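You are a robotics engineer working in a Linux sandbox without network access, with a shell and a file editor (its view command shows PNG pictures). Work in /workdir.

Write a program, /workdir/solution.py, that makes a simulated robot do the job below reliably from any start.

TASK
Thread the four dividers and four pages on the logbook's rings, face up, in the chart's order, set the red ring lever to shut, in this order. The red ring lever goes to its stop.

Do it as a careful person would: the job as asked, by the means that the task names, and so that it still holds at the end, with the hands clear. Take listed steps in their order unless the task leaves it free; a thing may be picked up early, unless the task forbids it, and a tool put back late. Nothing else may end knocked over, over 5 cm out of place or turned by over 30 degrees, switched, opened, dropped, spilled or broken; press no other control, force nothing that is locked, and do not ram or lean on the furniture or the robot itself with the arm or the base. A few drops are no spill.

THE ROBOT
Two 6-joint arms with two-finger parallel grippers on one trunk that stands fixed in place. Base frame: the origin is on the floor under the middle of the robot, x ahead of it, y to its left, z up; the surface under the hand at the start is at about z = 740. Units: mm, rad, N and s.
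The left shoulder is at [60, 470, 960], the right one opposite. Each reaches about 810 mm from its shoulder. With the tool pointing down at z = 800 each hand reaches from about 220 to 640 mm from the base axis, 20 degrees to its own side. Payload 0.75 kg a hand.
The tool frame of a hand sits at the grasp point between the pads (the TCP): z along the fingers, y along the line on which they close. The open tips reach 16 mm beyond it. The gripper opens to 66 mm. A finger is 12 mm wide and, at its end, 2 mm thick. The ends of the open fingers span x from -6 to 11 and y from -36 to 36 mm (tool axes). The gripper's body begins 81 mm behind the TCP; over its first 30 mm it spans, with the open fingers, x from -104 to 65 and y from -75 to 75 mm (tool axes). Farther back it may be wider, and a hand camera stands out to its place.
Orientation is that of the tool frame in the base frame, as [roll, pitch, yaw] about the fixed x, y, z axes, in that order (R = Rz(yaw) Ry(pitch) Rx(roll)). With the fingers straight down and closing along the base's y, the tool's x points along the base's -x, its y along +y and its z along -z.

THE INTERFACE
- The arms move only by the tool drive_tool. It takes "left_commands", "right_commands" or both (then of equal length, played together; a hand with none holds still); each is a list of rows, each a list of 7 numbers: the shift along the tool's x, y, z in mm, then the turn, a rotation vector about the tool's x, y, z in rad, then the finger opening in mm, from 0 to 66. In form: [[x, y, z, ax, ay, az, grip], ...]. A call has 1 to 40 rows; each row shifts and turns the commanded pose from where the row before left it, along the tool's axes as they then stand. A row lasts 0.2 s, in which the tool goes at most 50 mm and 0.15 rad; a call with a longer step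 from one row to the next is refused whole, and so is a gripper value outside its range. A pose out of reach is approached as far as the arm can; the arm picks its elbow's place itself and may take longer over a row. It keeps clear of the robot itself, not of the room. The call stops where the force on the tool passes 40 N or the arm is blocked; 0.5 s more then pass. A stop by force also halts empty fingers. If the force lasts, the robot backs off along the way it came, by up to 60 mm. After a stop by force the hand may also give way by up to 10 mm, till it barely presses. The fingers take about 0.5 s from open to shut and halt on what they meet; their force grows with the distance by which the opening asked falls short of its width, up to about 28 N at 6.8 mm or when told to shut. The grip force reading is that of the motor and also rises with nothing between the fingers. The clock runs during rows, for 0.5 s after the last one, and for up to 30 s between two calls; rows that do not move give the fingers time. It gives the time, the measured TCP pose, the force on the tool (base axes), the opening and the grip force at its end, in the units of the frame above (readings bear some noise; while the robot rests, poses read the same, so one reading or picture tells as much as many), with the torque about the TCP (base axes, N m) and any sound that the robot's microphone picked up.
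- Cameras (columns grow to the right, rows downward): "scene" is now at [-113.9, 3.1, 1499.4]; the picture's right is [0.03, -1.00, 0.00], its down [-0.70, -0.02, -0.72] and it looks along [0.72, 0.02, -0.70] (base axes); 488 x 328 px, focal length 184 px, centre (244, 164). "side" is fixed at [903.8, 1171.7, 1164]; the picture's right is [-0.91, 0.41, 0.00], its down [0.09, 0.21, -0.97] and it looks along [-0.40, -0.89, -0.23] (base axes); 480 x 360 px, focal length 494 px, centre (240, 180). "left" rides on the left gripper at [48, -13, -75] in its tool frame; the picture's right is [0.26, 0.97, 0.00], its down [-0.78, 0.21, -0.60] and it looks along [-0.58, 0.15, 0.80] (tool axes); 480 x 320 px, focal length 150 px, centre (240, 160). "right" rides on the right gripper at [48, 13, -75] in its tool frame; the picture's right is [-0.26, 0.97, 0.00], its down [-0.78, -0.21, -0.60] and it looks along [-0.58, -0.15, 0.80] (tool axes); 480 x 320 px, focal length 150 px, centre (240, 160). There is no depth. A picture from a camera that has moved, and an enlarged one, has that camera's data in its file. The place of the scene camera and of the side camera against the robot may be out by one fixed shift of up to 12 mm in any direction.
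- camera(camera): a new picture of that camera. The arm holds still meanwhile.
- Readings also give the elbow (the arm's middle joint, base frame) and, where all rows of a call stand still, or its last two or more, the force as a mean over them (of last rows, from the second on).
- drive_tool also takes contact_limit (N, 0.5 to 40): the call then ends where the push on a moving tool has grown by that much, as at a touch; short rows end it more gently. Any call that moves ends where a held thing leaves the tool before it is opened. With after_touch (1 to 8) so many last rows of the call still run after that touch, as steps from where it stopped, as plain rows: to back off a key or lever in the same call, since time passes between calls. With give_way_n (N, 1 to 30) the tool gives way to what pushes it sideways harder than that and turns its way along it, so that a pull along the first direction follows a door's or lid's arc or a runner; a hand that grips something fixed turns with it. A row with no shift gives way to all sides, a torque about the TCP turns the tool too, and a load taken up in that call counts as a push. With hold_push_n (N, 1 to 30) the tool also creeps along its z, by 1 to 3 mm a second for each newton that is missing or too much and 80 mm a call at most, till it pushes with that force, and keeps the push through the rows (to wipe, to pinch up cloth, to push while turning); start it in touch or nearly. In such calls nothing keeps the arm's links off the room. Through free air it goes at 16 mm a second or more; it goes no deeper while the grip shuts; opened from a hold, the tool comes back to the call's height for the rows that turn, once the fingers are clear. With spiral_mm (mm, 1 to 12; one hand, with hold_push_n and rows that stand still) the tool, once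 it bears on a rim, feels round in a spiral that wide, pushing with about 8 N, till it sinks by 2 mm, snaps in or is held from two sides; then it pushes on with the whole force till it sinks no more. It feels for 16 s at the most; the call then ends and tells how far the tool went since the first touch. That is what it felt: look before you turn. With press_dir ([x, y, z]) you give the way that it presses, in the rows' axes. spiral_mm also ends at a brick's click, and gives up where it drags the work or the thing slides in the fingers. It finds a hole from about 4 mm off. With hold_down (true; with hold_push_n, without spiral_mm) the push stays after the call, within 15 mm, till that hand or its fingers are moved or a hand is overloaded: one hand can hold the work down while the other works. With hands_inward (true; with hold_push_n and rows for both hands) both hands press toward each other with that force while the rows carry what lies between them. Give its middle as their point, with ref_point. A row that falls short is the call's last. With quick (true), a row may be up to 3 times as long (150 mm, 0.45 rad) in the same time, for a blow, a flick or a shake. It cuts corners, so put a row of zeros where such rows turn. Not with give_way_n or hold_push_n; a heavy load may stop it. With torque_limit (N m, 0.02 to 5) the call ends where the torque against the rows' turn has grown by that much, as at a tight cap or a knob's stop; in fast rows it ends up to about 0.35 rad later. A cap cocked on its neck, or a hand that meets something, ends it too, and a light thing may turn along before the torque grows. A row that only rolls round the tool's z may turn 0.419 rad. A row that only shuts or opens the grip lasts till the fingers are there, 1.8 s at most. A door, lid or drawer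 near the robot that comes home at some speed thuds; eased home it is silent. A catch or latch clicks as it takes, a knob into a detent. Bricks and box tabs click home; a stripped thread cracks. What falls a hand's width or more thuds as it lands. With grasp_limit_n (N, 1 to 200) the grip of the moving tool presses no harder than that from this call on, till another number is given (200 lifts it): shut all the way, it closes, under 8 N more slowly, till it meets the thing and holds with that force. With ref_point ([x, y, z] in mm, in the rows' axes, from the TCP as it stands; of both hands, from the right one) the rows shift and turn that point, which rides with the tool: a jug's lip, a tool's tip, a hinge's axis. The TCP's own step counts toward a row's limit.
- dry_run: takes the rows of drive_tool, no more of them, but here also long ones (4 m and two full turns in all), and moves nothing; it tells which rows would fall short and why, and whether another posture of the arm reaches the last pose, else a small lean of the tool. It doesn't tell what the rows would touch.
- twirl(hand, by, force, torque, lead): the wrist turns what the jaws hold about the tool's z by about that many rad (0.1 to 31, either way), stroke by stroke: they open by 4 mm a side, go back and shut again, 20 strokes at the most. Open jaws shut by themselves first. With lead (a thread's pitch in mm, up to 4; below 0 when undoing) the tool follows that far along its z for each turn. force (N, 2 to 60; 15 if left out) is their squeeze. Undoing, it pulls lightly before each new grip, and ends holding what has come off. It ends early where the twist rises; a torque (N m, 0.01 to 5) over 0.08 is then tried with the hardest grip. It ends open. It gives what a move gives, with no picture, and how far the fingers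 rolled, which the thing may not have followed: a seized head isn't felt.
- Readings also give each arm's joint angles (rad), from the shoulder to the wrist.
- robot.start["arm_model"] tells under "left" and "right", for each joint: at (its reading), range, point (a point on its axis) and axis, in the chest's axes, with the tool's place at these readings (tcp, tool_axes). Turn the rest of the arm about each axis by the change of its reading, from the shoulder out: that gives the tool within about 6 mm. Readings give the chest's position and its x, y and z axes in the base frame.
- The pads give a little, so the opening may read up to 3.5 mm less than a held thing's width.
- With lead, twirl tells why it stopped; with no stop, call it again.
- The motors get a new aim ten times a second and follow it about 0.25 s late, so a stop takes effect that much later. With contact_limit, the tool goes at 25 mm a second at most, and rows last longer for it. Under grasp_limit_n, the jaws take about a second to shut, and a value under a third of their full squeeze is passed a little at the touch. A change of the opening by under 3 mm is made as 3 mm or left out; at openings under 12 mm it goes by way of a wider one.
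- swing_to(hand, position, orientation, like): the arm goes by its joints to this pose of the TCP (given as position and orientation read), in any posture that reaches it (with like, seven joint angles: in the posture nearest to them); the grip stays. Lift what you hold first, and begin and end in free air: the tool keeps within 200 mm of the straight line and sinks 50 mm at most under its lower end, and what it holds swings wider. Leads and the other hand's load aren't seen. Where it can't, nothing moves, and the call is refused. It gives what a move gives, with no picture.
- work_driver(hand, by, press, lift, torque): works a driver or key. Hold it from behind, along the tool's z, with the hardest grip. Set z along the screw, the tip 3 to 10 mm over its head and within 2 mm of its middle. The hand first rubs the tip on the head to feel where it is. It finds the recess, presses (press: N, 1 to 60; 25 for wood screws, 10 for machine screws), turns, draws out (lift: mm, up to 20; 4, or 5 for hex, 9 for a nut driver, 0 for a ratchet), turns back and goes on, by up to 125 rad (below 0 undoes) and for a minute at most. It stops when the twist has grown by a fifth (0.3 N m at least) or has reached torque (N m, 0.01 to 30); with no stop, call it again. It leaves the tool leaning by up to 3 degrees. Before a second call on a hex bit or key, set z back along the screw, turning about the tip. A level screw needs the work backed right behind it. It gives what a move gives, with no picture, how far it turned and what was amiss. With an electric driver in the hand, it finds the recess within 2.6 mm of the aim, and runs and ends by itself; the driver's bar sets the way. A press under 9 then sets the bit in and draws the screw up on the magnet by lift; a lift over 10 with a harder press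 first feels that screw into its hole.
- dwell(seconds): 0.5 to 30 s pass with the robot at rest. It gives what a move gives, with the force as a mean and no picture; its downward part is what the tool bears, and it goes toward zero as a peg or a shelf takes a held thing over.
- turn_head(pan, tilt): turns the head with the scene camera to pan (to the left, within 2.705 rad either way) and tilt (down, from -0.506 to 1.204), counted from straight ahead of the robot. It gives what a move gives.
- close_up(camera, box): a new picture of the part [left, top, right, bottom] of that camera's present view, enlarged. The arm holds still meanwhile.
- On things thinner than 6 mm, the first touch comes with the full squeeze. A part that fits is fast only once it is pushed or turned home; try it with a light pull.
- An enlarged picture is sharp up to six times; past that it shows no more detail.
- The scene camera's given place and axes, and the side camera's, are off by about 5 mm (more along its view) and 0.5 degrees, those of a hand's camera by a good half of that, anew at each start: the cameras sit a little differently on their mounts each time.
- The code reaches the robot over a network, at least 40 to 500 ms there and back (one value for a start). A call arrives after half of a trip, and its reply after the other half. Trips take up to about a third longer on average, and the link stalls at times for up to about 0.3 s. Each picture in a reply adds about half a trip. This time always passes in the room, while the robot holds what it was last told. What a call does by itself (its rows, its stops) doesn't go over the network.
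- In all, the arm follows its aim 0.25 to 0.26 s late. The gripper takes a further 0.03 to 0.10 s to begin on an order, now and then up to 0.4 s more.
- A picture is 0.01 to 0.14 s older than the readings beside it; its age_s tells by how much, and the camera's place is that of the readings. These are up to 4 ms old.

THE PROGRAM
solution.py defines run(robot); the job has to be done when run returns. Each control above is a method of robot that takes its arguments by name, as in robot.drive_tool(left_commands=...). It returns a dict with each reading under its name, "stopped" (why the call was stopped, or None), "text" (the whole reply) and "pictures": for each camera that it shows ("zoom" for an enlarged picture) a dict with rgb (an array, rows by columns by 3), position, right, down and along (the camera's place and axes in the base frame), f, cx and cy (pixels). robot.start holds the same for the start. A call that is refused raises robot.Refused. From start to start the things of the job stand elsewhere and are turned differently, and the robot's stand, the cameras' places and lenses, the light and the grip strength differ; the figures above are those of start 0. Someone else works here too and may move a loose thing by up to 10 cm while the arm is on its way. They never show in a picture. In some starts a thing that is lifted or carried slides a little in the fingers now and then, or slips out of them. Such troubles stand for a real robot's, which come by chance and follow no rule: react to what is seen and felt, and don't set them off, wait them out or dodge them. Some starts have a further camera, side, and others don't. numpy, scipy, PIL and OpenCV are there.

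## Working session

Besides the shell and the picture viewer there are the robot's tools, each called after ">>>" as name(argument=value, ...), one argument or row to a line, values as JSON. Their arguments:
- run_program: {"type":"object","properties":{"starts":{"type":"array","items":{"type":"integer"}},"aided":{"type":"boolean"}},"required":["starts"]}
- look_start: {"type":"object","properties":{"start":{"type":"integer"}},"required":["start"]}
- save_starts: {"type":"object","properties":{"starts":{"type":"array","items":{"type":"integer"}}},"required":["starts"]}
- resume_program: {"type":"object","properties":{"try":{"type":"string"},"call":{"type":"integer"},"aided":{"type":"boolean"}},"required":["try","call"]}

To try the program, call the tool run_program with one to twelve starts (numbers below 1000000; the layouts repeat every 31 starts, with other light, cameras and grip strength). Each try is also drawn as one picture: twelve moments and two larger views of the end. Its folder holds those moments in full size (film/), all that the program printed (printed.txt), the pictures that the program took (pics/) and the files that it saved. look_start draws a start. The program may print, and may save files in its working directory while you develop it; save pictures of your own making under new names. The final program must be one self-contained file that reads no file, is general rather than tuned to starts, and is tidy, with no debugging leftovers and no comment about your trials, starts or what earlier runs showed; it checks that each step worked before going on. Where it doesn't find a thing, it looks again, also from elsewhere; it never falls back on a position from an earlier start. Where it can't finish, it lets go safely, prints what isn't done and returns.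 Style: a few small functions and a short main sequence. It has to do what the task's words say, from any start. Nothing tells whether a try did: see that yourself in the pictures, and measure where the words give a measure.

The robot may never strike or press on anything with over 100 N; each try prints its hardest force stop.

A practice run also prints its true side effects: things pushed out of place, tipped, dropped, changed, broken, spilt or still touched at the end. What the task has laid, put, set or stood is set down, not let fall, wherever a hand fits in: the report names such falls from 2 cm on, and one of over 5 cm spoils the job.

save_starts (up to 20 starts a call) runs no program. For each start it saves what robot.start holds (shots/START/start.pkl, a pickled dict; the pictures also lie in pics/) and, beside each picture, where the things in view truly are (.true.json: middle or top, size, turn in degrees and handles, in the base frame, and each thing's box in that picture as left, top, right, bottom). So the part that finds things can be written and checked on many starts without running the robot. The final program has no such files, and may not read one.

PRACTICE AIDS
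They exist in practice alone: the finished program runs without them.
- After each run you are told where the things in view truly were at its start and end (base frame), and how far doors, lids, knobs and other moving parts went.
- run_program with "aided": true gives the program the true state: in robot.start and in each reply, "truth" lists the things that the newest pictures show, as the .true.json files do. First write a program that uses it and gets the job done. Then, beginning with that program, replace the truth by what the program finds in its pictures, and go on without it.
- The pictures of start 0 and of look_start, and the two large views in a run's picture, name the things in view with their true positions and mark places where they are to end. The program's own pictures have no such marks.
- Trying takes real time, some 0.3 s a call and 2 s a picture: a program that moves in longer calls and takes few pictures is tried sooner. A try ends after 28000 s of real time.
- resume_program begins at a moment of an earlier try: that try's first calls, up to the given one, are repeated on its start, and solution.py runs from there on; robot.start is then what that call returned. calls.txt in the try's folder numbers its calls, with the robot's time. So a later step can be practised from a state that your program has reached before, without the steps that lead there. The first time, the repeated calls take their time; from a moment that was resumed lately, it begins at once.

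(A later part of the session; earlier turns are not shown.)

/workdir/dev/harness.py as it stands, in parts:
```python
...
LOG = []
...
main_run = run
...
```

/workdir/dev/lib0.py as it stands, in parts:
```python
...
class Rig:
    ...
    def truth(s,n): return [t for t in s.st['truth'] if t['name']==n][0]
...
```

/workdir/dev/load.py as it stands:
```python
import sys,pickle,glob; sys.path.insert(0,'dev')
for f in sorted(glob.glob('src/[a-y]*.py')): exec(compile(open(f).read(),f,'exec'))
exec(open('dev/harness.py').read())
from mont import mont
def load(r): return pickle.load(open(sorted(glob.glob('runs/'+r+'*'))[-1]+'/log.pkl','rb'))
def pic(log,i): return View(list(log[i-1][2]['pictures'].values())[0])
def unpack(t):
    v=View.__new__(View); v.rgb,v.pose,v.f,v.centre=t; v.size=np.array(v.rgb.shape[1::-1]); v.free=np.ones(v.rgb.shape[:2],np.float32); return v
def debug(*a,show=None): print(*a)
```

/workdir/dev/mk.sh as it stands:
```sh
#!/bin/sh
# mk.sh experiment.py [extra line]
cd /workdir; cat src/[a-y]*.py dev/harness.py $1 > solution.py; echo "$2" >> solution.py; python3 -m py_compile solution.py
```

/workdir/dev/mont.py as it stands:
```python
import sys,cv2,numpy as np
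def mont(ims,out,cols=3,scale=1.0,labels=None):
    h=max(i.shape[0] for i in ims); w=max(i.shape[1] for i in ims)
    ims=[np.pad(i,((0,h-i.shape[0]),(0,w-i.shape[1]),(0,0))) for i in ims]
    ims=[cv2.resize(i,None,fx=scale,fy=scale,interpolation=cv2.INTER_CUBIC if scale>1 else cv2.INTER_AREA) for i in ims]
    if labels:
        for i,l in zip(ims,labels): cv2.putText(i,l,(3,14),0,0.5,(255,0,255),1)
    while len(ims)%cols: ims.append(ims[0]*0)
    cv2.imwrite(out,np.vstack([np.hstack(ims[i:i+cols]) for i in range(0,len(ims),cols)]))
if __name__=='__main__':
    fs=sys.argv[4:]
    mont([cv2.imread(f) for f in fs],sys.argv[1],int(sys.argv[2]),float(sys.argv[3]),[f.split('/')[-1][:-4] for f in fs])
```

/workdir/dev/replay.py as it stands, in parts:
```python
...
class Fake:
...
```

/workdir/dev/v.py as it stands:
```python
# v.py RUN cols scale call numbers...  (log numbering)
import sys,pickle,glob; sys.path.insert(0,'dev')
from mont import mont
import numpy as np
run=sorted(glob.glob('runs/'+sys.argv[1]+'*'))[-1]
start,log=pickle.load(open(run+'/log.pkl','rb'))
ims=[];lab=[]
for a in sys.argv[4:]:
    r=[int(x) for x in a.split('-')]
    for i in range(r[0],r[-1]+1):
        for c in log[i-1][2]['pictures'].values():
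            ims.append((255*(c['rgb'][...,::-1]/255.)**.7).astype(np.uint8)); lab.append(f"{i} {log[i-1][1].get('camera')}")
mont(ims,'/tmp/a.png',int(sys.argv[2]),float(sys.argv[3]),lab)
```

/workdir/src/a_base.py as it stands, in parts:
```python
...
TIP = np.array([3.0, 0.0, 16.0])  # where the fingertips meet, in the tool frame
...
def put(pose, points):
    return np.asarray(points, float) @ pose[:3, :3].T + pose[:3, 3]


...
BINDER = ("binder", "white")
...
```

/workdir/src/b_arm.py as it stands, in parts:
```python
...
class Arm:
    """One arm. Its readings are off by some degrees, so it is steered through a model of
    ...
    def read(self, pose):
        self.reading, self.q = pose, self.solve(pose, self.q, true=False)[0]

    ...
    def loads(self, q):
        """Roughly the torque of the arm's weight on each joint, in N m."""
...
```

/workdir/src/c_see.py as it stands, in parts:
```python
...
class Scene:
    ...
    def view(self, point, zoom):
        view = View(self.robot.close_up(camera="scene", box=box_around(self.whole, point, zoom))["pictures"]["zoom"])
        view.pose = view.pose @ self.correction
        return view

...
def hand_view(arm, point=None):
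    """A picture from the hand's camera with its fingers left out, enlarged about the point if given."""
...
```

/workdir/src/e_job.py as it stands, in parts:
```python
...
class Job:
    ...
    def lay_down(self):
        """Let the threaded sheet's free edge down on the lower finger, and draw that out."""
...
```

>>> run_program(
  starts=[49,74,57,47,52,54,34,39],
  aided=false,
)

```text
start 49: the program ran to its end; ended at 931 s after 575 calls; force stops 0; side effects: none; picture: runs/034_start49/film.png
truly, at the start (base frame, mm): blue divider middle [562.0, 288.0, 786.0], turned -90.0 degrees; shut down page middle [380.0, -254.0, 762.0], its own corners [[294.0, -204.0, 761.0], [294.0, -312.0, 762.0], [465.0, -312.0, 762.0], [465.0, -204.0, 762.0]], 100% lying open; green divider middle [561.0, -400.0, 786.0], turned -91.0 degrees; cameras page middle [380.0, 436.0, 762.0], its own corners [[295.0, 486.0, 761.0], [295.0, 378.0, 761.0], [466.0, 378.0, 762.0], [466.0, 486.0, 762.0]], 100% lying open; yellow divider middle [553.0, 440.0, 786.0], turned -89.0 degrees; batteries page middle [380.0, -388.0, 762.0], its own corners [[294.0, -338.0, 761.0], [294.0, -446.0, 761.0], [465.0, -446.0, 762.0], [465.0, -338.0, 762.0]], 100% lying open; red divider middle [568.0, -250.0, 786.0], turned -90.0 degrees; start up page middle [380.0, 302.0, 762.0], its own corners [[295.0, 352.0, 761.0], [295.0, 244.0, 761.0], [466.0, 244.0, 762.0], [466.0, 352.0, 762.0]], 100% lying open; logbook binder middle [503.0, -70.0, 756.0], turned -79.0 degrees; red ring lever middle [406.0, -24.0, 751.0], turned to 45.0 degrees (shut 0.0, open 45.0); logbook ring bow middle [488.0, 6.0, 774.0], turned to 45.0 degrees (shut 0.0, open 45.0); logbook front cover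 middle [464.0, 132.0, 741.0], turned to -0.0 degrees (shut 90.0, open 0.0); logbook spine middle [484.0, 31.0, 741.0], turned to -0.0 degrees (shut 90.0, open 0.0)
truly, at the end (base frame, mm): blue divider middle [503.0, -78.0, 744.0], turned -83.0 degrees; shut down page middle [503.0, -74.0, 745.0], its own corners [[412.0, -35.0, 745.0], [425.0, -142.0, 745.0], [595.0, -120.0, 745.0], [581.0, -13.0, 745.0]], 100% lying open; green divider middle [505.0, -77.0, 746.0], turned -82.0 degrees; cameras page middle [502.0, -74.0, 747.0], its own corners [[411.0, -36.0, 747.0], [425.0, -143.0, 747.0], [595.0, -120.0, 747.0], [580.0, -13.0, 747.0]], 100% lying open; yellow divider middle [503.0, -77.0, 748.0], turned -82.0 degrees; batteries page middle [503.0, -74.0, 749.0], its own corners [[411.0, -37.0, 749.0], [427.0, -144.0, 749.0], [596.0, -118.0, 749.0], [580.0, -11.0, 749.0]], 100% lying open; red divider middle [505.0, -78.0, 750.0], turned -81.0 degrees; start up page middle [504.0, -72.0, 751.0], its own corners [[411.0, -39.0, 751.0], [430.0, -145.0, 750.0], [598.0, -114.0, 750.0], [579.0, -8.0, 751.0]], 100% lying open; logbook binder middle [503.0, -65.0, 756.0], turned -81.0 degrees; red ring lever middle [415.0, -14.0, 761.0], turned to -0.0 degrees (shut 0.0, open 45.0)
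truly, parts that move: red ring lever turns from 0 (shut) to 45 (open) degrees: 45 at the start, -0 to 45 on the way, -0 at the end; logbook ring bow turns from 0 (shut) to 45 (open) degrees: 45 at the start, -0 to 45 on the way, -0 at the end; logbook front cover turns from 90 (shut) to 0 (open) degrees: -0 at the start, -0 to 2 on the way, -0 at the end; logbook spine turns from 90 (shut) to 0 (open) degrees: -0 at the start, -2.7 to -0 on the way, -0 at the end; hole punch lever turns from 0 (shut) to 16 (open) degrees: -0 at the start, -0 to -0 on the way, -0 at the end
All eight sheets are on the rings, and the rings are shut.

start 74: the program ran to its end; ended at 1084 s after 554 calls; force stops 0; side effects: none; picture: runs/034_start74/film.png
truly, at the start (base frame, mm): blue divider middle [568.0, 290.0, 786.0], turned -90.0 degrees; shut down page middle [380.0, -254.0, 762.0], its own corners [[295.0, -204.0, 761.0], [294.0, -312.0, 762.0], [465.0, -312.0, 762.0], [465.0, -204.0, 762.0]], 100% lying open; green divider middle [549.0, -403.0, 786.0], turned -92.0 degrees; cameras page middle [380.0, 436.0, 762.0], its own corners [[295.0, 486.0, 761.0], [295.0, 378.0, 761.0], [465.0, 378.0, 762.0], [465.0, 486.0, 762.0]], 100% lying open; yellow divider middle [549.0, 443.0, 786.0], turned -97.0 degrees; batteries page middle [380.0, -388.0, 762.0], its own corners [[295.0, -338.0, 761.0], [295.0, -446.0, 761.0], [465.0, -446.0, 762.0], [465.0, -338.0, 762.0]], 100% lying open; red divider middle [568.0, -250.0, 786.0], turned -90.0 degrees; start up page middle [380.0, 302.0, 762.0], its own corners [[295.0, 352.0, 761.0], [295.0, 244.0, 761.0], [465.0, 244.0, 762.0], [465.0, 352.0, 762.0]], 100% lying open; logbook binder middle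 [517.0, -74.0, 756.0], turned -90.0 degrees; red ring lever middle [430.0, -10.0, 751.0], turned to 45.0 degrees (shut 0.0, open 45.0); logbook front cover middle [517.0, 131.0, 741.0], turned to -0.0 degrees (shut 90.0, open 0.0); logbook ring bow middle [517.0, 3.0, 774.0], turned to 45.0 degrees (shut 0.0, open 45.0); logbook spine middle [517.0, 29.0, 741.0], turned to -0.0 degrees (shut 90.0, open 0.0)
truly, at the end (base frame, mm): blue divider middle [514.0, -85.0, 744.0], turned -93.0 degrees; shut down page middle [514.0, -81.0, 745.0], its own corners [[431.0, -26.0, 745.0], [425.0, -134.0, 745.0], [596.0, -144.0, 745.0], [602.0, -36.0, 745.0]], 100% lying open; green divider middle [515.0, -86.0, 746.0], turned -92.0 degrees; cameras page middle [514.0, -82.0, 747.0], its own corners [[431.0, -27.0, 747.0], [426.0, -135.0, 747.0], [596.0, -144.0, 747.0], [602.0, -36.0, 747.0]], 100% lying open; yellow divider middle [515.0, -85.0, 748.0], turned -92.0 degrees; batteries page middle [515.0, -81.0, 749.0], its own corners [[430.0, -29.0, 749.0], [429.0, -137.0, 749.0], [600.0, -140.0, 749.0], [601.0, -32.0, 749.0]], 100% lying open; red divider middle [515.0, -86.0, 750.0], turned -90.0 degrees; start up page middle [515.0, -81.0, 751.0], its own corners [[431.0, -28.0, 751.0], [427.0, -135.0, 750.0], [598.0, -142.0, 750.0], [602.0, -34.0, 751.0]], 100% lying open; logbook binder middle [516.0, -73.0, 756.0], turned -91.0 degrees; red ring lever middle [439.0, -8.0, 761.0], turned to -0.0 degrees (shut 0.0, open 45.0)
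truly, parts that move: red ring lever turns from 0 (shut) to 45 (open) degrees: 45 at the start, 0 to 45 on the way, -0 at the end; logbook front cover turns from 90 (shut) to 0 (open) degrees: -0 at the start, -0 to 1.1 on the way, -0 at the end; logbook ring bow turns from 0 (shut) to 45 (open) degrees: 45 at the start, 0 to 45 on the way, -0 at the end; logbook spine turns from 90 (shut) to 0 (open) degrees: -0 at the start, -1.5 to -0 on the way, -0 at the end; hole punch lever turns from 0 (shut) to 16 (open) degrees: -0 at the start, -0 to -0 on the way, -0 at the end
All eight sheets are on the rings, and the rings are shut.

start 57: the program ran to its end; ended at 932 s after 615 calls; force stops 0; side effects: none; picture: runs/034_start57/film.png
truly, at the start (base frame, mm): blue divider middle [554.0, 263.0, 786.0], turned -91.0 degrees; shut down page middle [380.0, -254.0, 762.0], its own corners [[294.0, -204.0, 761.0], [294.0, -312.0, 762.0], [465.0, -312.0, 762.0], [465.0, -204.0, 762.0]], 100% lying open; green divider middle [555.0, -408.0, 786.0], turned -85.0 degrees; cameras page middle [380.0, 436.0, 762.0], its own corners [[295.0, 486.0, 761.0], [295.0, 378.0, 761.0], [466.0, 378.0, 762.0], [466.0, 486.0, 762.0]], 100% lying open; yellow divider middle [541.0, 449.0, 786.0], turned -86.0 degrees; batteries page middle [380.0, -388.0, 762.0], its own corners [[294.0, -338.0, 761.0], [294.0, -446.0, 761.0], [465.0, -446.0, 762.0], [465.0, -338.0, 762.0]], 100% lying open; red divider middle [568.0, -250.0, 786.0], turned -90.0 degrees; start up page middle [380.0, 302.0, 762.0], its own corners [[295.0, 352.0, 761.0], [295.0, 244.0, 761.0], [466.0, 244.0, 762.0], [466.0, 352.0, 762.0]], 100% lying open; logbook binder middle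 [510.0, -69.0, 756.0], turned -107.0 degrees; red ring lever middle [445.0, 18.0, 751.0], turned to 45.0 degrees (shut 0.0, open 45.0); logbook front cover middle [570.0, 128.0, 741.0], turned to -0.0 degrees (shut 90.0, open 0.0); logbook ring bow middle [532.0, 5.0, 774.0], turned to 45.0 degrees (shut 0.0, open 45.0); logbook spine middle [540.0, 30.0, 741.0], turned to -0.0 degrees (shut 90.0, open 0.0)
truly, at the end (base frame, mm): blue divider middle [506.0, -80.0, 744.0], turned -107.0 degrees; shut down page middle [506.0, -74.0, 745.0], its own corners [[441.0, 1.0, 745.0], [406.0, -101.0, 745.0], [568.0, -157.0, 745.0], [603.0, -55.0, 745.0]], 100% lying open; green divider middle [506.0, -80.0, 746.0], turned -107.0 degrees; cameras page middle [506.0, -74.0, 747.0], its own corners [[441.0, 1.0, 747.0], [406.0, -101.0, 747.0], [568.0, -157.0, 747.0], [603.0, -55.0, 747.0]], 100% lying open; yellow divider middle [506.0, -77.0, 748.0], turned -108.0 degrees; batteries page middle [506.0, -74.0, 749.0], its own corners [[441.0, 1.0, 749.0], [406.0, -102.0, 749.0], [568.0, -157.0, 749.0], [603.0, -55.0, 749.0]], 100% lying open; red divider middle [506.0, -80.0, 750.0], turned -108.0 degrees; start up page middle [507.0, -76.0, 751.0], its own corners [[442.0, -2.0, 751.0], [408.0, -105.0, 750.0], [571.0, -157.0, 750.0], [604.0, -55.0, 751.0]], 100% lying open; logbook binder middle [511.0, -68.0, 756.0], turned -107.0 degrees; red ring lever middle [446.0, 19.0, 751.0], turned to 45.0 degrees (shut 0.0, open 45.0)
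truly, parts that move: red ring lever turns from 0 (shut) to 45 (open) degrees: 45 at the start, 45 to 45 on the way, 45 at the end; logbook front cover turns from 90 (shut) to 0 (open) degrees: -0 at the start, -0 to -0 on the way, -0 at the end; logbook ring bow turns from 0 (shut) to 45 (open) degrees: 45 at the start, 45 to 45 on the way, 45 at the end; logbook spine turns from 90 (shut) to 0 (open) degrees: -0 at the start, -0 to -0 on the way, -0 at the end; hole punch lever turns from 0 (shut) to 16 (open) degrees: -0 at the start, -0 to -0 on the way, -0 at the end
trying again, because the lever is out of reach 571
trying again, because the lever is out of reach 580
trying again, because the lever is out of reach 589
trying again, because the lever is out of reach 598
trying again, because the lever is out of reach 607
Stopped, because no try worked. Not done: the ring lever.

start 47: the program ran to its end; ended at 1014 s after 680 calls; force stops 0; side effects: none; picture: runs/034_start47/film.png
truly, at the start (base frame, mm): blue divider middle [553.0, 269.0, 786.0], turned -97.0 degrees; shut down page middle [380.0, -254.0, 762.0], its own corners [[294.0, -204.0, 761.0], [294.0, -312.0, 762.0], [465.0, -312.0, 762.0], [465.0, -204.0, 762.0]], 100% lying open; green divider middle [547.0, -413.0, 786.0], turned -90.0 degrees; cameras page middle [380.0, 436.0, 762.0], its own corners [[295.0, 486.0, 761.0], [295.0, 378.0, 761.0], [466.0, 378.0, 762.0], [466.0, 486.0, 762.0]], 100% lying open; yellow divider middle [545.0, 444.0, 786.0], turned -85.0 degrees; batteries page middle [380.0, -388.0, 762.0], its own corners [[294.0, -338.0, 761.0], [294.0, -446.0, 761.0], [465.0, -446.0, 762.0], [465.0, -338.0, 762.0]], 100% lying open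; red divider middle [568.0, -250.0, 786.0], turned -90.0 degrees; start up page middle [380.0, 302.0, 762.0], its own corners [[295.0, 352.0, 761.0], [295.0, 244.0, 761.0], [466.0, 244.0, 762.0], [466.0, 352.0, 762.0]], 100% lying open; logbook binder middle [516.0, -63.0, 756.0], turned -89.0 degrees; red ring lever middle [429.0, 0.0, 751.0], turned to 45.0 degrees (shut 0.0, open 45.0); logbook ring bow middle [515.0, 14.0, 774.0], turned to 45.0 degrees (shut 0.0, open 45.0); logbook front cover middle [514.0, 142.0, 741.0], turned to -0.0 degrees (shut 90.0, open 0.0); logbook spine middle [515.0, 40.0, 741.0], turned to -0.0 degrees (shut 90.0, open 0.0)
truly, at the end (base frame, mm): blue divider middle [513.0, -72.0, 744.0], turned -92.0 degrees; shut down page middle [514.0, -68.0, 745.0], its own corners [[430.0, -16.0, 745.0], [426.0, -123.0, 745.0], [597.0, -129.0, 745.0], [601.0, -21.0, 745.0]], 100% lying open; green divider middle [514.0, -72.0, 746.0], turned -92.0 degrees; cameras page middle [513.0, -68.0, 747.0], its own corners [[429.0, -16.0, 747.0], [426.0, -124.0, 747.0], [597.0, -128.0, 747.0], [600.0, -21.0, 747.0]], 100% lying open; yellow divider middle [514.0, -72.0, 748.0], turned -91.0 degrees; batteries page middle [514.0, -68.0, 749.0], its own corners [[430.0, -16.0, 749.0], [426.0, -124.0, 749.0], [597.0, -129.0, 749.0], [601.0, -21.0, 749.0]], 100% lying open; red divider middle [513.0, -74.0, 750.0], turned -91.0 degrees; start up page middle [517.0, -64.0, 759.0], its own corners [[428.0, -21.0, 754.0], [438.0, -129.0, 750.0], [608.0, -112.0, 752.0], [597.0, -8.0, 777.0]], 100% lying open; logbook binder middle [516.0, -60.0, 756.0], turned -89.0 degrees; red ring lever middle [428.0, 2.0, 751.0], turned to 45.0 degrees (shut 0.0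, open 45.0)
truly, parts that move: red ring lever turns from 0 (shut) to 45 (open) degrees: 45 at the start, 45 to 45 on the way, 45 at the end; logbook ring bow turns from 0 (shut) to 45 (open) degrees: 45 at the start, 45 to 45 on the way, 45 at the end; logbook front cover turns from 90 (shut) to 0 (open) degrees: -0 at the start, -0 to -0 on the way, -0 at the end; logbook spine turns from 90 (shut) to 0 (open) degrees: -0 at the start, -0 to -0 on the way, -0 at the end; hole punch lever turns from 0 (shut) to 16 (open) degrees: -0 at the start, -0 to -0 on the way, -0 at the end
trying again, because the red page is not to be seen 603
trying again, because the red page is not to be seen 626
trying again, because the red page is not to be seen 649
trying again, because the red page is not to be seen 672
Stopped, because no try worked. Not done: the red page, the ring lever.

start 52: the program ran to its end; ended at 981 s after 578 calls; force stops 0; side effects: none; picture: runs/034_start52/film.png
truly, at the start (base frame, mm): blue divider middle [558.0, 231.0, 786.0], turned -86.0 degrees; shut down page middle [380.0, -304.0, 762.0], its own corners [[294.0, -254.0, 761.0], [294.0, -362.0, 762.0], [465.0, -362.0, 762.0], [465.0, -254.0, 762.0]], 100% lying open; green divider middle [555.0, -461.0, 786.0], turned -85.0 degrees; cameras page middle [380.0, 386.0, 762.0], its own corners [[295.0, 436.0, 761.0], [295.0, 328.0, 761.0], [466.0, 328.0, 762.0], [466.0, 436.0, 762.0]], 100% lying open; yellow divider middle [545.0, 391.0, 786.0], turned -95.0 degrees; batteries page middle [380.0, -438.0, 762.0], its own corners [[294.0, -388.0, 761.0], [294.0, -496.0, 761.0], [465.0, -496.0, 762.0], [465.0, -388.0, 762.0]], 100% lying open; red divider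 middle [568.0, -300.0, 786.0], turned -90.0 degrees; start up page middle [380.0, 252.0, 762.0], its own corners [[295.0, 302.0, 761.0], [295.0, 194.0, 761.0], [466.0, 194.0, 762.0], [466.0, 302.0, 762.0]], 100% lying open; logbook binder middle [426.0, -118.0, 756.0], turned -81.0 degrees; red ring lever middle [330.0, -69.0, 751.0], turned to 45.0 degrees (shut 0.0, open 45.0); logbook front cover middle [393.0, 85.0, 741.0], turned to -0.0 degrees (shut 90.0, open 0.0); logbook ring bow middle [413.0, -42.0, 774.0], turned to 45.0 degrees (shut 0.0, open 45.0); logbook spine middle [409.0, -16.0, 741.0], turned to -0.0 degrees (shut 90.0, open 0.0)
truly, at the end (base frame, mm): blue divider middle [428.0, -125.0, 744.0], turned -82.0 degrees; shut down page middle [425.0, -121.0, 745.0], its own corners [[333.0, -84.0, 745.0], [349.0, -191.0, 745.0], [518.0, -166.0, 745.0], [502.0, -59.0, 745.0]], 100% lying open; green divider middle [426.0, -125.0, 746.0], turned -82.0 degrees; cameras page middle [425.0, -122.0, 747.0], its own corners [[333.0, -85.0, 747.0], [349.0, -192.0, 747.0], [518.0, -167.0, 747.0], [502.0, -61.0, 747.0]], 100% lying open; yellow divider middle [426.0, -126.0, 748.0], turned -82.0 degrees; batteries page middle [427.0, -121.0, 749.0], its own corners [[334.0, -88.0, 749.0], [354.0, -194.0, 749.0], [522.0, -162.0, 749.0], [502.0, -56.0, 749.0]], 100% lying open; red divider middle [426.0, -126.0, 750.0], turned -82.0 degrees; start up page middle [426.0, -123.0, 751.0], its own corners [[334.0, -87.0, 751.0], [351.0, -194.0, 750.0], [520.0, -167.0, 750.0], [502.0, -60.0, 751.0]], 100% lying open; logbook binder middle [425.0, -114.0, 756.0], turned -81.0 degrees; red ring lever middle [337.0, -63.0, 761.0], turned to -0.0 degrees (shut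 0.0, open 45.0)
truly, parts that move: red ring lever turns from 0 (shut) to 45 (open) degrees: 45 at the start, -0 to 45 on the way, -0 at the end; logbook front cover turns from 90 (shut) to 0 (open) degrees: -0 at the start, -0 to 1.8 on the way, -0 at the end; logbook ring bow turns from 0 (shut) to 45 (open) degrees: 45 at the start, -0 to 45 on the way, -0 at the end; logbook spine turns from 90 (shut) to 0 (open) degrees: -0 at the start, -2.4 to -0 on the way, -0 at the end; hole punch lever turns from 0 (shut) to 16 (open) degrees: -0 at the start, -0 to -0 on the way, -0 at the end
All eight sheets are on the rings, and the rings are shut.

start 54: the program ran to its end; ended at 1103 s after 587 calls; force stops 0; side effects: none; picture: runs/034_start54/film.png
truly, at the start (base frame, mm): blue divider middle [545.0, 281.0, 786.0], turned -93.0 degrees; shut down page middle [380.0, -254.0, 762.0], its own corners [[294.0, -204.0, 761.0], [294.0, -312.0, 762.0], [465.0, -312.0, 762.0], [465.0, -204.0, 762.0]], 100% lying open; green divider middle [570.0, -426.0, 786.0], turned -88.0 degrees; cameras page middle [380.0, 436.0, 762.0], its own corners [[295.0, 486.0, 761.0], [295.0, 378.0, 761.0], [466.0, 378.0, 762.0], [466.0, 486.0, 762.0]], 100% lying open; yellow divider middle [564.0, 452.0, 786.0], turned -96.0 degrees; batteries page middle [380.0, -388.0, 762.0], its own corners [[294.0, -338.0, 761.0], [294.0, -446.0, 761.0], [465.0, -446.0, 762.0], [465.0, -338.0, 762.0]], 100% lying open; red divider middle [568.0, -250.0, 786.0], turned -90.0 degrees; start up page middle [380.0, 302.0, 762.0], its own corners [[295.0, 352.0, 761.0], [295.0, 244.0, 761.0], [466.0, 244.0, 762.0], [466.0, 352.0, 762.0]], 100% lying open; logbook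 binder middle [489.0, -88.0, 756.0], turned -92.0 degrees; red ring lever middle [405.0, -21.0, 751.0], turned to 45.0 degrees (shut 0.0, open 45.0); logbook ring bow middle [492.0, -11.0, 774.0], turned to 45.0 degrees (shut 0.0, open 45.0); logbook front cover middle [497.0, 117.0, 741.0], turned to -0.0 degrees (shut 90.0, open 0.0); logbook spine middle [493.0, 14.0, 741.0], turned to -0.0 degrees (shut 90.0, open 0.0)
truly, at the end (base frame, mm): blue divider middle [485.0, -98.0, 744.0], turned -94.0 degrees; shut down page middle [483.0, -95.0, 745.0], its own corners [[402.0, -38.0, 745.0], [394.0, -146.0, 745.0], [564.0, -159.0, 745.0], [573.0, -51.0, 745.0]], 100% lying open; green divider middle [487.0, -98.0, 746.0], turned -93.0 degrees; cameras page middle [483.0, -95.0, 747.0], its own corners [[401.0, -39.0, 747.0], [394.0, -147.0, 747.0], [565.0, -158.0, 747.0], [572.0, -50.0, 747.0]], 100% lying open; yellow divider middle [487.0, -97.0, 748.0], turned -93.0 degrees; batteries page middle [485.0, -96.0, 749.0], its own corners [[402.0, -42.0, 749.0], [397.0, -150.0, 749.0], [568.0, -157.0, 749.0], [572.0, -49.0, 749.0]], 100% lying open; red divider middle [485.0, -99.0, 750.0], turned -93.0 degrees; start up page middle [485.0, -95.0, 751.0], its own corners [[401.0, -41.0, 751.0], [397.0, -149.0, 750.0], [568.0, -156.0, 750.0], [572.0, -49.0, 751.0]], 100% lying open; logbook binder middle [486.0, -86.0, 756.0], turned -93.0 degrees; red ring lever middle [410.0, -19.0, 761.0], turned to -0.0 degrees (shut 0.0, open 45.0)
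truly, parts that move: red ring lever turns from 0 (shut) to 45 (open) degrees: 45 at the start, -0 to 45 on the way, -0 at the end; logbook ring bow turns from 0 (shut) to 45 (open) degrees: 45 at the start, -0 to 45 on the way, -0 at the end; logbook front cover turns from 90 (shut) to 0 (open) degrees: -0 at the start, -0 to 1.1 on the way, -0 at the end; logbook spine turns from 90 (shut) to 0 (open) degrees: -0 at the start, -1.6 to -0 on the way, -0 at the end; hole punch lever turns from 0 (shut) to 16 (open) degrees: -0 at the start, -0 to -0 on the way, -0 at the end
All eight sheets are on the rings, and the rings are shut.

start 34: the program ran to its end; ended at 935 s after 555 calls; force stops 0; side effects: none; picture: runs/034_start34/film.png
truly, at the start (base frame, mm): blue divider middle [565.0, 286.0, 786.0], turned -91.0 degrees; shut down page middle [380.0, -254.0, 762.0], its own corners [[294.0, -204.0, 761.0], [294.0, -312.0, 762.0], [465.0, -312.0, 762.0], [465.0, -204.0, 762.0]], 100% lying open; green divider middle [558.0, -407.0, 786.0], turned -91.0 degrees; cameras page middle [380.0, 436.0, 762.0], its own corners [[295.0, 486.0, 761.0], [295.0, 378.0, 761.0], [466.0, 378.0, 762.0], [466.0, 486.0, 762.0]], 100% lying open; yellow divider middle [564.0, 455.0, 786.0], turned -87.0 degrees; batteries page middle [380.0, -388.0, 762.0], its own corners [[294.0, -338.0, 761.0], [294.0, -446.0, 761.0], [465.0, -446.0, 762.0], [465.0, -338.0, 762.0]], 100% lying open; red divider middle [569.0, -247.0, 786.0], turned -91.0 degrees; start up page middle [380.0, 302.0, 762.0], its own corners [[295.0, 352.0, 761.0], [295.0, 244.0, 761.0], [466.0, 244.0, 762.0], [466.0, 352.0, 762.0]], 100% lying open; logbook binder middle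 [510.0, -64.0, 756.0], turned -88.0 degrees; red ring lever middle [420.0, -3.0, 751.0], turned to 45.0 degrees (shut 0.0, open 45.0); logbook ring bow middle [507.0, 13.0, 774.0], turned to 45.0 degrees (shut 0.0, open 45.0); logbook front cover middle [502.0, 141.0, 741.0], turned to -0.0 degrees (shut 90.0, open 0.0); logbook spine middle [506.0, 39.0, 741.0], turned to -0.0 degrees (shut 90.0, open 0.0)
truly, at the end (base frame, mm): blue divider middle [506.0, -72.0, 744.0], turned -91.0 degrees; shut down page middle [506.0, -69.0, 745.0], its own corners [[421.0, -18.0, 745.0], [420.0, -126.0, 745.0], [591.0, -127.0, 745.0], [592.0, -20.0, 745.0]], 100% lying open; green divider middle [508.0, -73.0, 746.0], turned -91.0 degrees; cameras page middle [506.0, -69.0, 747.0], its own corners [[421.0, -19.0, 747.0], [421.0, -126.0, 747.0], [592.0, -127.0, 747.0], [592.0, -19.0, 747.0]], 100% lying open; yellow divider middle [508.0, -73.0, 748.0], turned -90.0 degrees; batteries page middle [507.0, -69.0, 749.0], its own corners [[422.0, -18.0, 750.0], [421.0, -126.0, 750.0], [592.0, -127.0, 749.0], [593.0, -19.0, 748.0]], 100% lying open; red divider middle [509.0, -74.0, 750.0], turned -88.0 degrees; start up page middle [508.0, -68.0, 751.0], its own corners [[422.0, -20.0, 752.0], [425.0, -128.0, 752.0], [596.0, -123.0, 750.0], [592.0, -15.0, 750.0]], 100% lying open; logbook binder middle [508.0, -61.0, 756.0], turned -89.0 degrees; red ring lever middle [428.0, 1.0, 761.0], turned to -0.0 degrees (shut 0.0, open 45.0)
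truly, parts that move: red ring lever turns from 0 (shut) to 45 (open) degrees: 45 at the start, -0 to 45 on the way, -0 at the end; logbook ring bow turns from 0 (shut) to 45 (open) degrees: 45 at the start, -0 to 45 on the way, -0 at the end; logbook front cover turns from 90 (shut) to 0 (open) degrees: -0 at the start, -0 to 0.1 on the way, -0 at the end; logbook spine turns from 90 (shut) to 0 (open) degrees: -0 at the start, -0.2 to -0 on the way, -0 at the end; hole punch lever turns from 0 (shut) to 16 (open) degrees: -0 at the start, -0 to -0 on the way, -0 at the end
All eight sheets are on the rings, and the rings are shut.

start 39: the program ran to its end; ended at 892 s after 547 calls; force stops 0; side effects: none; picture: runs/034_start39/film.png
truly, at the start (base frame, mm): blue divider middle [541.0, 300.0, 786.0], turned -90.0 degrees; shut down page middle [380.0, -254.0, 762.0], its own corners [[294.0, -204.0, 761.0], [294.0, -312.0, 762.0], [465.0, -312.0, 762.0], [465.0, -204.0, 762.0]], 100% lying open; green divider middle [548.0, -408.0, 786.0], turned -91.0 degrees; cameras page middle [380.0, 436.0, 762.0], its own corners [[295.0, 486.0, 761.0], [295.0, 378.0, 761.0], [466.0, 378.0, 762.0], [466.0, 486.0, 762.0]], 100% lying open; yellow divider middle [553.0, 458.0, 786.0], turned -93.0 degrees; batteries page middle [380.0, -388.0, 762.0], its own corners [[294.0, -338.0, 761.0], [294.0, -446.0, 761.0], [465.0, -446.0, 762.0], [465.0, -338.0, 762.0]], 100% lying open; red divider middle [568.0, -250.0, 786.0], turned -90.0 degrees; start up page middle [380.0, 302.0, 762.0], its own corners [[295.0, 352.0, 761.0], [295.0, 244.0, 761.0], [466.0, 244.0, 762.0], [466.0, 352.0, 762.0]], 100% lying open; logbook binder middle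 [480.0, -75.0, 756.0], turned -84.0 degrees; red ring lever middle [387.0, -21.0, 751.0], turned to 45.0 degrees (shut 0.0, open 45.0); logbook ring bow middle [472.0, 1.0, 774.0], turned to 45.0 degrees (shut 0.0, open 45.0); logbook front cover middle [458.0, 129.0, 741.0], turned to -0.0 degrees (shut 90.0, open 0.0); logbook spine middle [469.0, 27.0, 741.0], turned to -0.0 degrees (shut 90.0, open 0.0)
truly, at the end (base frame, mm): blue divider middle [479.0, -84.0, 744.0], turned -85.0 degrees; shut down page middle [478.0, -81.0, 745.0], its own corners [[389.0, -36.0, 745.0], [396.0, -144.0, 745.0], [567.0, -133.0, 745.0], [560.0, -25.0, 745.0]], 100% lying open; green divider middle [480.0, -85.0, 746.0], turned -85.0 degrees; cameras page middle [476.0, -81.0, 747.0], its own corners [[387.0, -37.0, 747.0], [395.0, -145.0, 747.0], [566.0, -133.0, 747.0], [558.0, -25.0, 747.0]], 100% lying open; yellow divider middle [478.0, -84.0, 748.0], turned -86.0 degrees; batteries page middle [477.0, -81.0, 749.0], its own corners [[389.0, -36.0, 749.0], [394.0, -144.0, 749.0], [565.0, -134.0, 749.0], [559.0, -27.0, 749.0]], 100% lying open; red divider middle [478.0, -86.0, 750.0], turned -85.0 degrees; start up page middle [477.0, -82.0, 751.0], its own corners [[388.0, -38.0, 751.0], [396.0, -146.0, 751.0], [567.0, -133.0, 750.0], [558.0, -25.0, 751.0]], 100% lying open; logbook binder middle [478.0, -73.0, 756.0], turned -84.0 degrees; red ring lever middle [393.0, -17.0, 761.0], turned to -0.0 degrees (shut 0.0, open 45.0)
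truly, parts that move: red ring lever turns from 0 (shut) to 45 (open) degrees: 45 at the start, -0 to 45 on the way, -0 at the end; logbook ring bow turns from 0 (shut) to 45 (open) degrees: 45 at the start, -0 to 45 on the way, -0 at the end; logbook front cover turns from 90 (shut) to 0 (open) degrees: -0 at the start, -0 to 1.1 on the way, -0 at the end; logbook spine turns from 90 (shut) to 0 (open) degrees: -0 at the start, -1.5 to -0 on the way, -0 at the end; hole punch lever turns from 0 (shut) to 16 (open) degrees: -0 at the start, -0 to -0 on the way, -0 at the end
All eight sheets are on the rings, and the rings are shut.
```

```bash
cd /workdir && sed -n '/^54[0-9] /,/^58[0-9] /p' runs/034_start47/dbg.txt | grep -v binder | cut -c1-150; ls runs/034_start47 | grep "fit5[67]"
```

```text
fit565_check_0.jpg
fit566_fix_0.jpg
fit568_fix_0.jpg
fit570_sheet_0.jpg
fit570_sheet_1.jpg
fit574_sheet_0.jpg
fit574_sheet_1.jpg
fit578_sheet_0.jpg
fit578_sheet_1.jpg
```

```bash
cd /workdir && awk '$1>=565 && $1<=592' runs/034_start47/dbg.txt | cut -c1-150; python3 dev/v.py 034_start47 3 1.1 577 580 587 578 581 588
```

```text
565 check ('binder', 'white') 0.93 [-0. -0. -0.]
566 fix left [ 0.8  0.5 -1.4  0.   0.1 -0.1] 0.8 80 127
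568 fix right [ 0.4  0.1  0.3  0.1 -0.1 -0.2] 0.7 137 144
570 binder [ 0.1  0.   0.   0.4  0.6 -1.2] 0.94
570 sheet [-2.6  1.5  1.2  1.4  0.   0.4 -3.3 -7.3 -3.4  0.2  0.7  2.4] 0.86
570 rims [-0.2 -0.1  0.1 -0.1 -0.2 -0.2] [[10, 16], [14, 10]]
570 holes [-6.   2.9 51.3 -7.  -5.7 40.6]
570 pitch 32
574 binder [ 0.   0.   0.   0.4  0.4 -1.2] 0.94
574 sheet [ -0.5   0.8   2.1  -4.4   2.9  -2.1 -14.1  -1.    1.5   3.3   2.2  -3.1] 0.78
574 rims [ 0.1 -0.8  0.3 -0.9  0.1 -0.4] [[16, 9], [9, 9]]
574 holes [-2.6  8.4 22.5 -4.2  5.2 15.4]
578 binder [-0.   0.  -0.   0.4  0.4 -1.1] 0.94
578 sheet [-0.1 -0.7 -0.6  0.2  0.7 -0.9  0.4  0.6  0.4 -0.6  0.2  2.9] 0.81
578 rims [ 0.1 -0.9  0.5 -0.5  0.7 -1. ] [[16, 9], [9, 8]]
578 holes [ 0.6  3.8  2.1 -0.   3.   0.8]
581 binder [-0.   0.  -0.   0.4  0.4 -1.1] 0.96
581 sheet [-2.9  4.2  7.3  8.4 -9.5  7.3  9.9 -4.7 -5.6  0.9  0.5 -6.1] 0.76
581 rims [ 0.9 -0.8  0.7 -0.  -0.4 -2.2] [[14, 15], [8, 15]]
581 holes [ -0.7  -1.3 -12.7  -1.4  -0.5  -5.5]
581 HOLES ('page', 'red') 0 [ -0.7  -1.3 -12.7  -1.4  -0.5  -5.5] -16
581 pitch 60
581 lay [ -0. -93.  13.]
587 check ('binder', 'white') 0.87 [-0.1 -0.1 -0. ]
588 check ('page', 'red') 0.08 [11.1  3.5  2.5]
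592 check ('page', 'red') 0.04 [-0.5 -1.6 -0.4]
```

View /tmp/a.png

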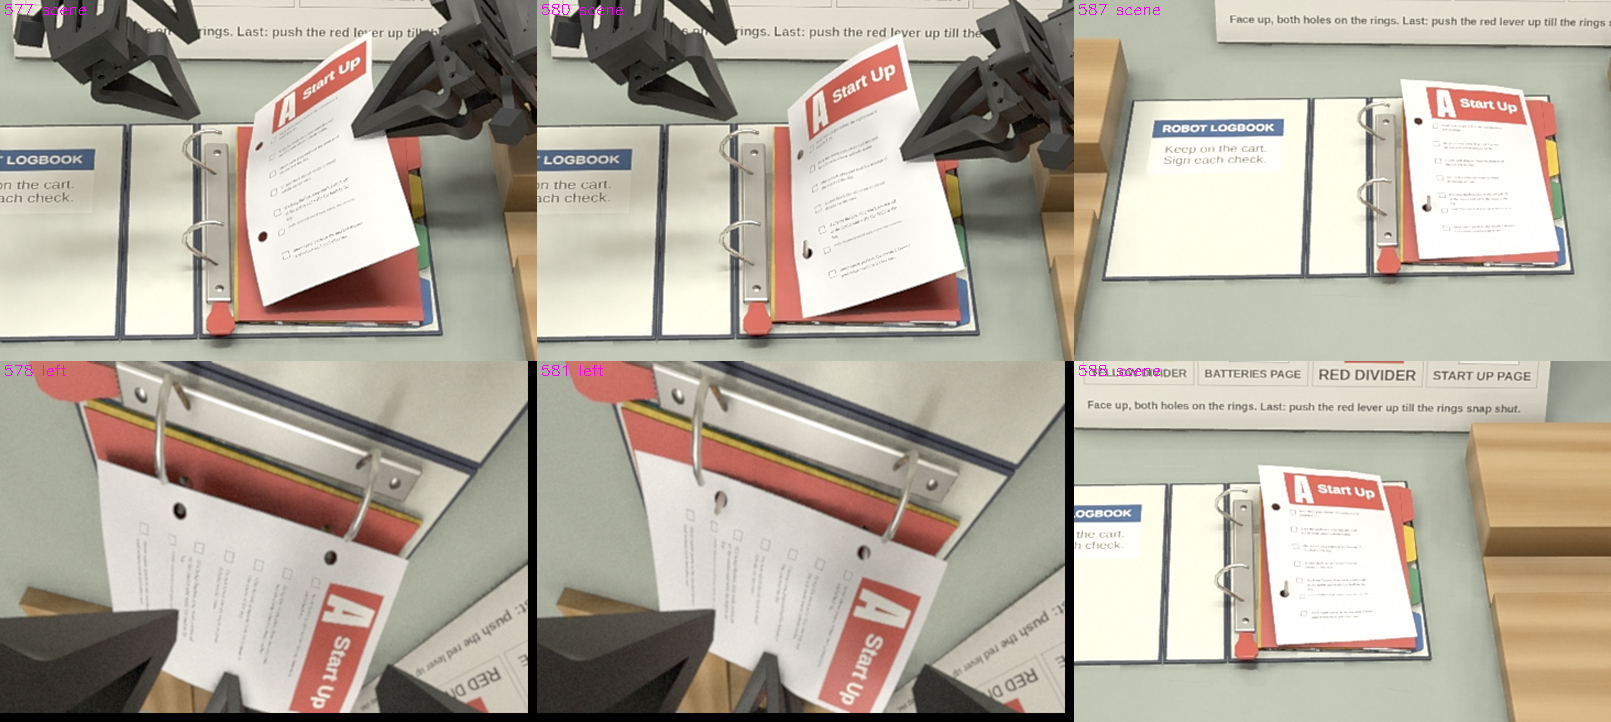

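```bash
cd /workdir && cat > dev/strokes.py <<'E'
import sys,glob,re
import numpy as np
for run in sorted(sum([glob.glob('runs/'+a+'*') for a in sys.argv[1:]],[])):
    prev=[]; out=''
    for l in open(run+'/dbg.txt'):
        if ' holes ' in l: prev.append(np.array(l[l.index('[')+1:l.index(']')].split(),float))
        if "HOLES ('page" in l:
            f=lambda h:'(%.0f %.0f|%.0f %.0f)'%(h[1],h[2],h[4],h[5])
            if l.split()[4]=='0': out+=f"\n{run[5:8]}/{run[14:]}:{l.split()[0]} {l.split()[3][1]} "+f(prev[-2])+' >'
            out+=' '+f(prev[-1])
    print(out,end='')
E
python3 dev/strokes.py 032 034
```

```text
032/17:131 b (4 3|4 3) > (4 -2|4 -3) (-2 -6|-1 -7)
032/17:269 g (4 3|4 2) > (5 -3|5 -4) (-2 -8|3 -2) (0 -11|-1 -7)
032/17:393 y (3 2|3 2) > (6 -5|4 -4) (-2 -7|-1 -6)
032/17:531 r (4 2|4 3) > (6 -4|5 -3) (-2 -6|-1 -6)
032/18:134 b (3 2|3 2) > (4 -1|2 -3) (-2 0|-1 -1) (-2 -7|-0 -6)
032/18:291 g (4 3|5 3) > (-0 -11|-0 -11)
032/18:437 y (4 1|4 1) > (0 -3|3 -4) (-2 -16|6 -4) (1 -19|4 -3) (-0 -16|-2 -3)
032/18:458 y (4 3|4 3) > (-1 -12|-1 -7)
032/20:130 b (4 3|3 3) > (-0 -9|-0 -11)
032/20:260 g (4 3|4 3) > (-1 -11|-0 -12)
032/20:382 y (3 3|3 3) > (1 -2|4 -1) (-1 -2|-1 -3) (-4 -8|-1 -5)
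032/20:399 y (4 3|4 3) > (-2 -10|0 -10)
032/20:523 r (3 3|3 2) > (-1 -10|0 -12)
032/22:127 b (3 2|3 2) > (2 -3|-1 -6) (0 -3|-1 -6) (-1 -3|-0 -6) (-1 -7|-1 -6)
032/22:256 g (4 1|4 1) > (-1 -11|-0 -13)
032/22:376 y (3 2|3 1) > (-1 -7|4 -4) (-2 -14|3 -3) (-1 -17|-2 -6)
032/22:504 r (3 3|3 3) > (-2 -11|1 -10)
032/24:151 b (3 3|2 2) > (4 -3|5 -3) (-2 -8|2 -3) (-2 -14|-2 -8)
032/24:292 g (4 3|3 2) > (1 -8|1 -11)
032/24:441 y (4 3|4 4) > (-1 -8|0 -5)
032/24:573 r (4 2|4 2) > (-2 -11|1 -10)
032/27:139 b (4 2|4 2) > (6 -4|6 -5) (-1 -5|2 -2) (-0 -7|-1 -5)
032/27:262 g (3 2|3 2) > (5 -4|1 -12) (-2 -7|1 -11)
032/27:404 y (3 3|3 3) > (2 -4|5 -4) (-1 -6|-1 -5) (-2 -10|-1 -8)
032/27:563 r (4 3|4 3) > (-1 -12|5 -5) (-0 -12|-1 -7)
032/43:136 b (4 3|4 2) > (-1 -12|-0 -13)
032/43:257 g (4 3|4 3) > (1 -10|1 -13)
032/43:376 y (3 1|2 1) > (-1 -9|-1 -6)
032/43:525 r (3 3|3 2) > (-1 -14|-1 -14)
032/9:143 b (3 2|4 2) > (-0 -11|-0 -11)
032/9:279 g (4 3|3 3) > (-1 -12|-1 -12)
032/9:397 y (2 2|3 2) > (-1 -8|0 -8)
032/9:521 r (3 2|4 2) > (-2 -10|0 -8)
034/34:142 b (3 2|3 2) > (4 -2|4 -4) (-1 -3|-1 -5) (-2 -8|-1 -8)
034/34:265 g (4 2|4 2) > (5 -3|1 -12) (-1 -6|1 -12)
034/34:399 y (3 2|3 2) > (1 -2|3 -4) (-2 -8|-1 -7)
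034/34:522 r (4 2|4 3) > (-1 -11|-1 -6)
034/39:141 b (4 2|4 2) > (4 -3|5 -4) (-1 -2|-1 -4) (-2 -6|-1 -6)
034/39:268 g (4 2|3 1) > (3 -2|4 -4) (-1 -5|-1 -7)
034/39:394 y (3 2|3 1) > (-2 -8|0 -8)
034/39:515 r (4 2|4 2) > (-2 -11|1 -10)
034/47:149 b (4 2|4 2) > (-1 -15|-1 -15)
034/47:295 g (4 2|4 2) > (5 -4|6 -5) (2 -3|4 -3)
034/47:312 g (3 2|3 2) > (-1 -9|-0 -6)
034/47:438 y (5 4|5 5) > (-1 -9|0 -5)
034/47:581 r (4 2|3 1) > (-1 -13|-0 -6)
034/49:133 b (4 2|4 2) > (6 -4|1 -13) (-1 -4|-0 -12) (-2 -10|1 -15)
034/49:264 g (4 3|4 3) > (-1 -9|-0 -10)
034/49:404 y (4 3|4 3) > (-1 -10|0 -10)
034/49:539 r (4 2|4 2) > (-1 -10|-1 -7)
034/52:136 b (4 3|4 2) > (3 -3|4 -2) (-1 -2|-2 -3) (-2 -6|-1 -6)
034/52:279 g (4 3|4 3) > (-1 -12|-1 -13)
034/52:414 y (4 3|5 4) > (-1 -8|5 -4) (-1 -11|-1 -7)
034/52:543 r (3 3|4 4) > (-2 -12|0 -10)
034/54:137 b (3 1|3 1) > (7 -3|5 -5) (-1 -4|-1 -5) (-2 -7|-1 -8)
034/54:262 g (3 1|3 1) > (5 -3|5 -5) (-1 -5|2 -2) (-0 -7|-1 -5)
034/54:413 y (4 2|4 1) > (-1 -8|4 -4) (-1 -12|-1 -6)
034/54:553 r (4 2|4 2) > (-2 -10|0 -10)
034/57:136 b (3 3|4 3) > (6 -3|2 -3) (-0 -2|-1 -2) (-1 -5|-1 -6)
034/57:286 g (4 1|4 1) > (-0 -11|-1 -14)
034/57:432 y (3 2|4 2) > (1 -4|4 -3) (-2 -8|-1 -5)
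034/57:563 r (4 3|4 3) > (-1 -12|-1 -11)
034/74:131 b (4 3|4 2) > (4 -3|5 -4) (-1 -5|-1 -7)
034/74:263 g (4 1|4 1) > (-1 -12|-0 -12)
034/74:381 y (4 2|4 2) > (1 -2|3 -3) (-1 -8|3 -2) (-1 -13|-1 -7)
034/74:518 r (4 2|4 2) > (-1 -10|0 -9)
```

```bash
cd /workdir && cat > dev/state.py <<'E'
# state.py RUN CALL : the job's state after that call, as a snippet for a resumed experiment
__import__('sys').argv[0]='x'
exec(open('/workdir/dev/replay.py').read())
import base64,zlib
def debug(*a,**k): pass
def lever_snap(job,g): job.left.robot.camera(camera='right')
start,log=load(sys.argv[1]); N=int(sys.argv[2]); R=Fake(start,log[:N])
try: main_run(R)
except EOFError: pass
assert R.i==N
job=JOB[0]
for a in (job.left,job.right):
    last=[k[a.side+'_commands'] for n,k,r in log[:N] if n=='drive_tool' and a.side+'_commands' in k][-1]; a.opening=last[-1][6]
def plain(o): return {k:v for k,v in vars(o).items() if k not in ('robot','whole','arm','left','right','scene','sheet')}
def small(v): return {k:x for k,x in vars(v).items() if k not in ('rgb','free')}
d=[plain(job),job.sheet and (plain(job.sheet),job.sheet.arm.side)]+[(plain(o),small(o.whole)) for o in (job.left,job.right,job.scene)]
open(f'dev/st_{sys.argv[1]}_{N}.py','w').write(f'''
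def restore(robot):
    import base64, zlib
    d = pickle.loads(zlib.decompress(base64.b64decode({base64.b64encode(zlib.compress(pickle.dumps(d)))!r})))
    def make(cls, v, **k):
        o = cls.__new__(cls); vars(o).update(v, **k); return o
    L, R, S = [make(c, v, robot=robot, whole=make(View, w)) for c, (v, w) in zip((Arm, Arm, Scene), d[2:])]
    job = make(Job, d[0], left=L, right=R, scene=S, sheet=d[1] and make(HeldSheet, d[1][0], arm=L if d[1][1] == 'left' else R))
    JOB.append(job); return job
''')
E
time python3 dev/state.py 034_start47 581 && cat > dev/e15.py <<'E'
def look(job, name='start up page'):
    B=job.places[BINDER]; job.scene.view(put(B,(10,-30,30)),6); hand_view(job.left, put(B,(0,15,25)))
    t=job.left.robot.truth[name]; print(len(LOG), put(inv(B)@job.right.pose,TIP), put(inv(B),t['own_corners']).round().astype(int).tolist())
def exp(robot):
    job=restore(robot); look(job)
    _g=Arm.glide
    def glide(self,*goals,**k):
        for g in goals: look(job); _g(self,g,**k)
    Arm.glide=glide
    job.lay_down(); look(job)
E
sh dev/mk.sh "dev/st_034_start47_581.py dev/e15.py"
```

```text
real	2m55.067s
user	2m51.639s
sys	0m5.951s
```

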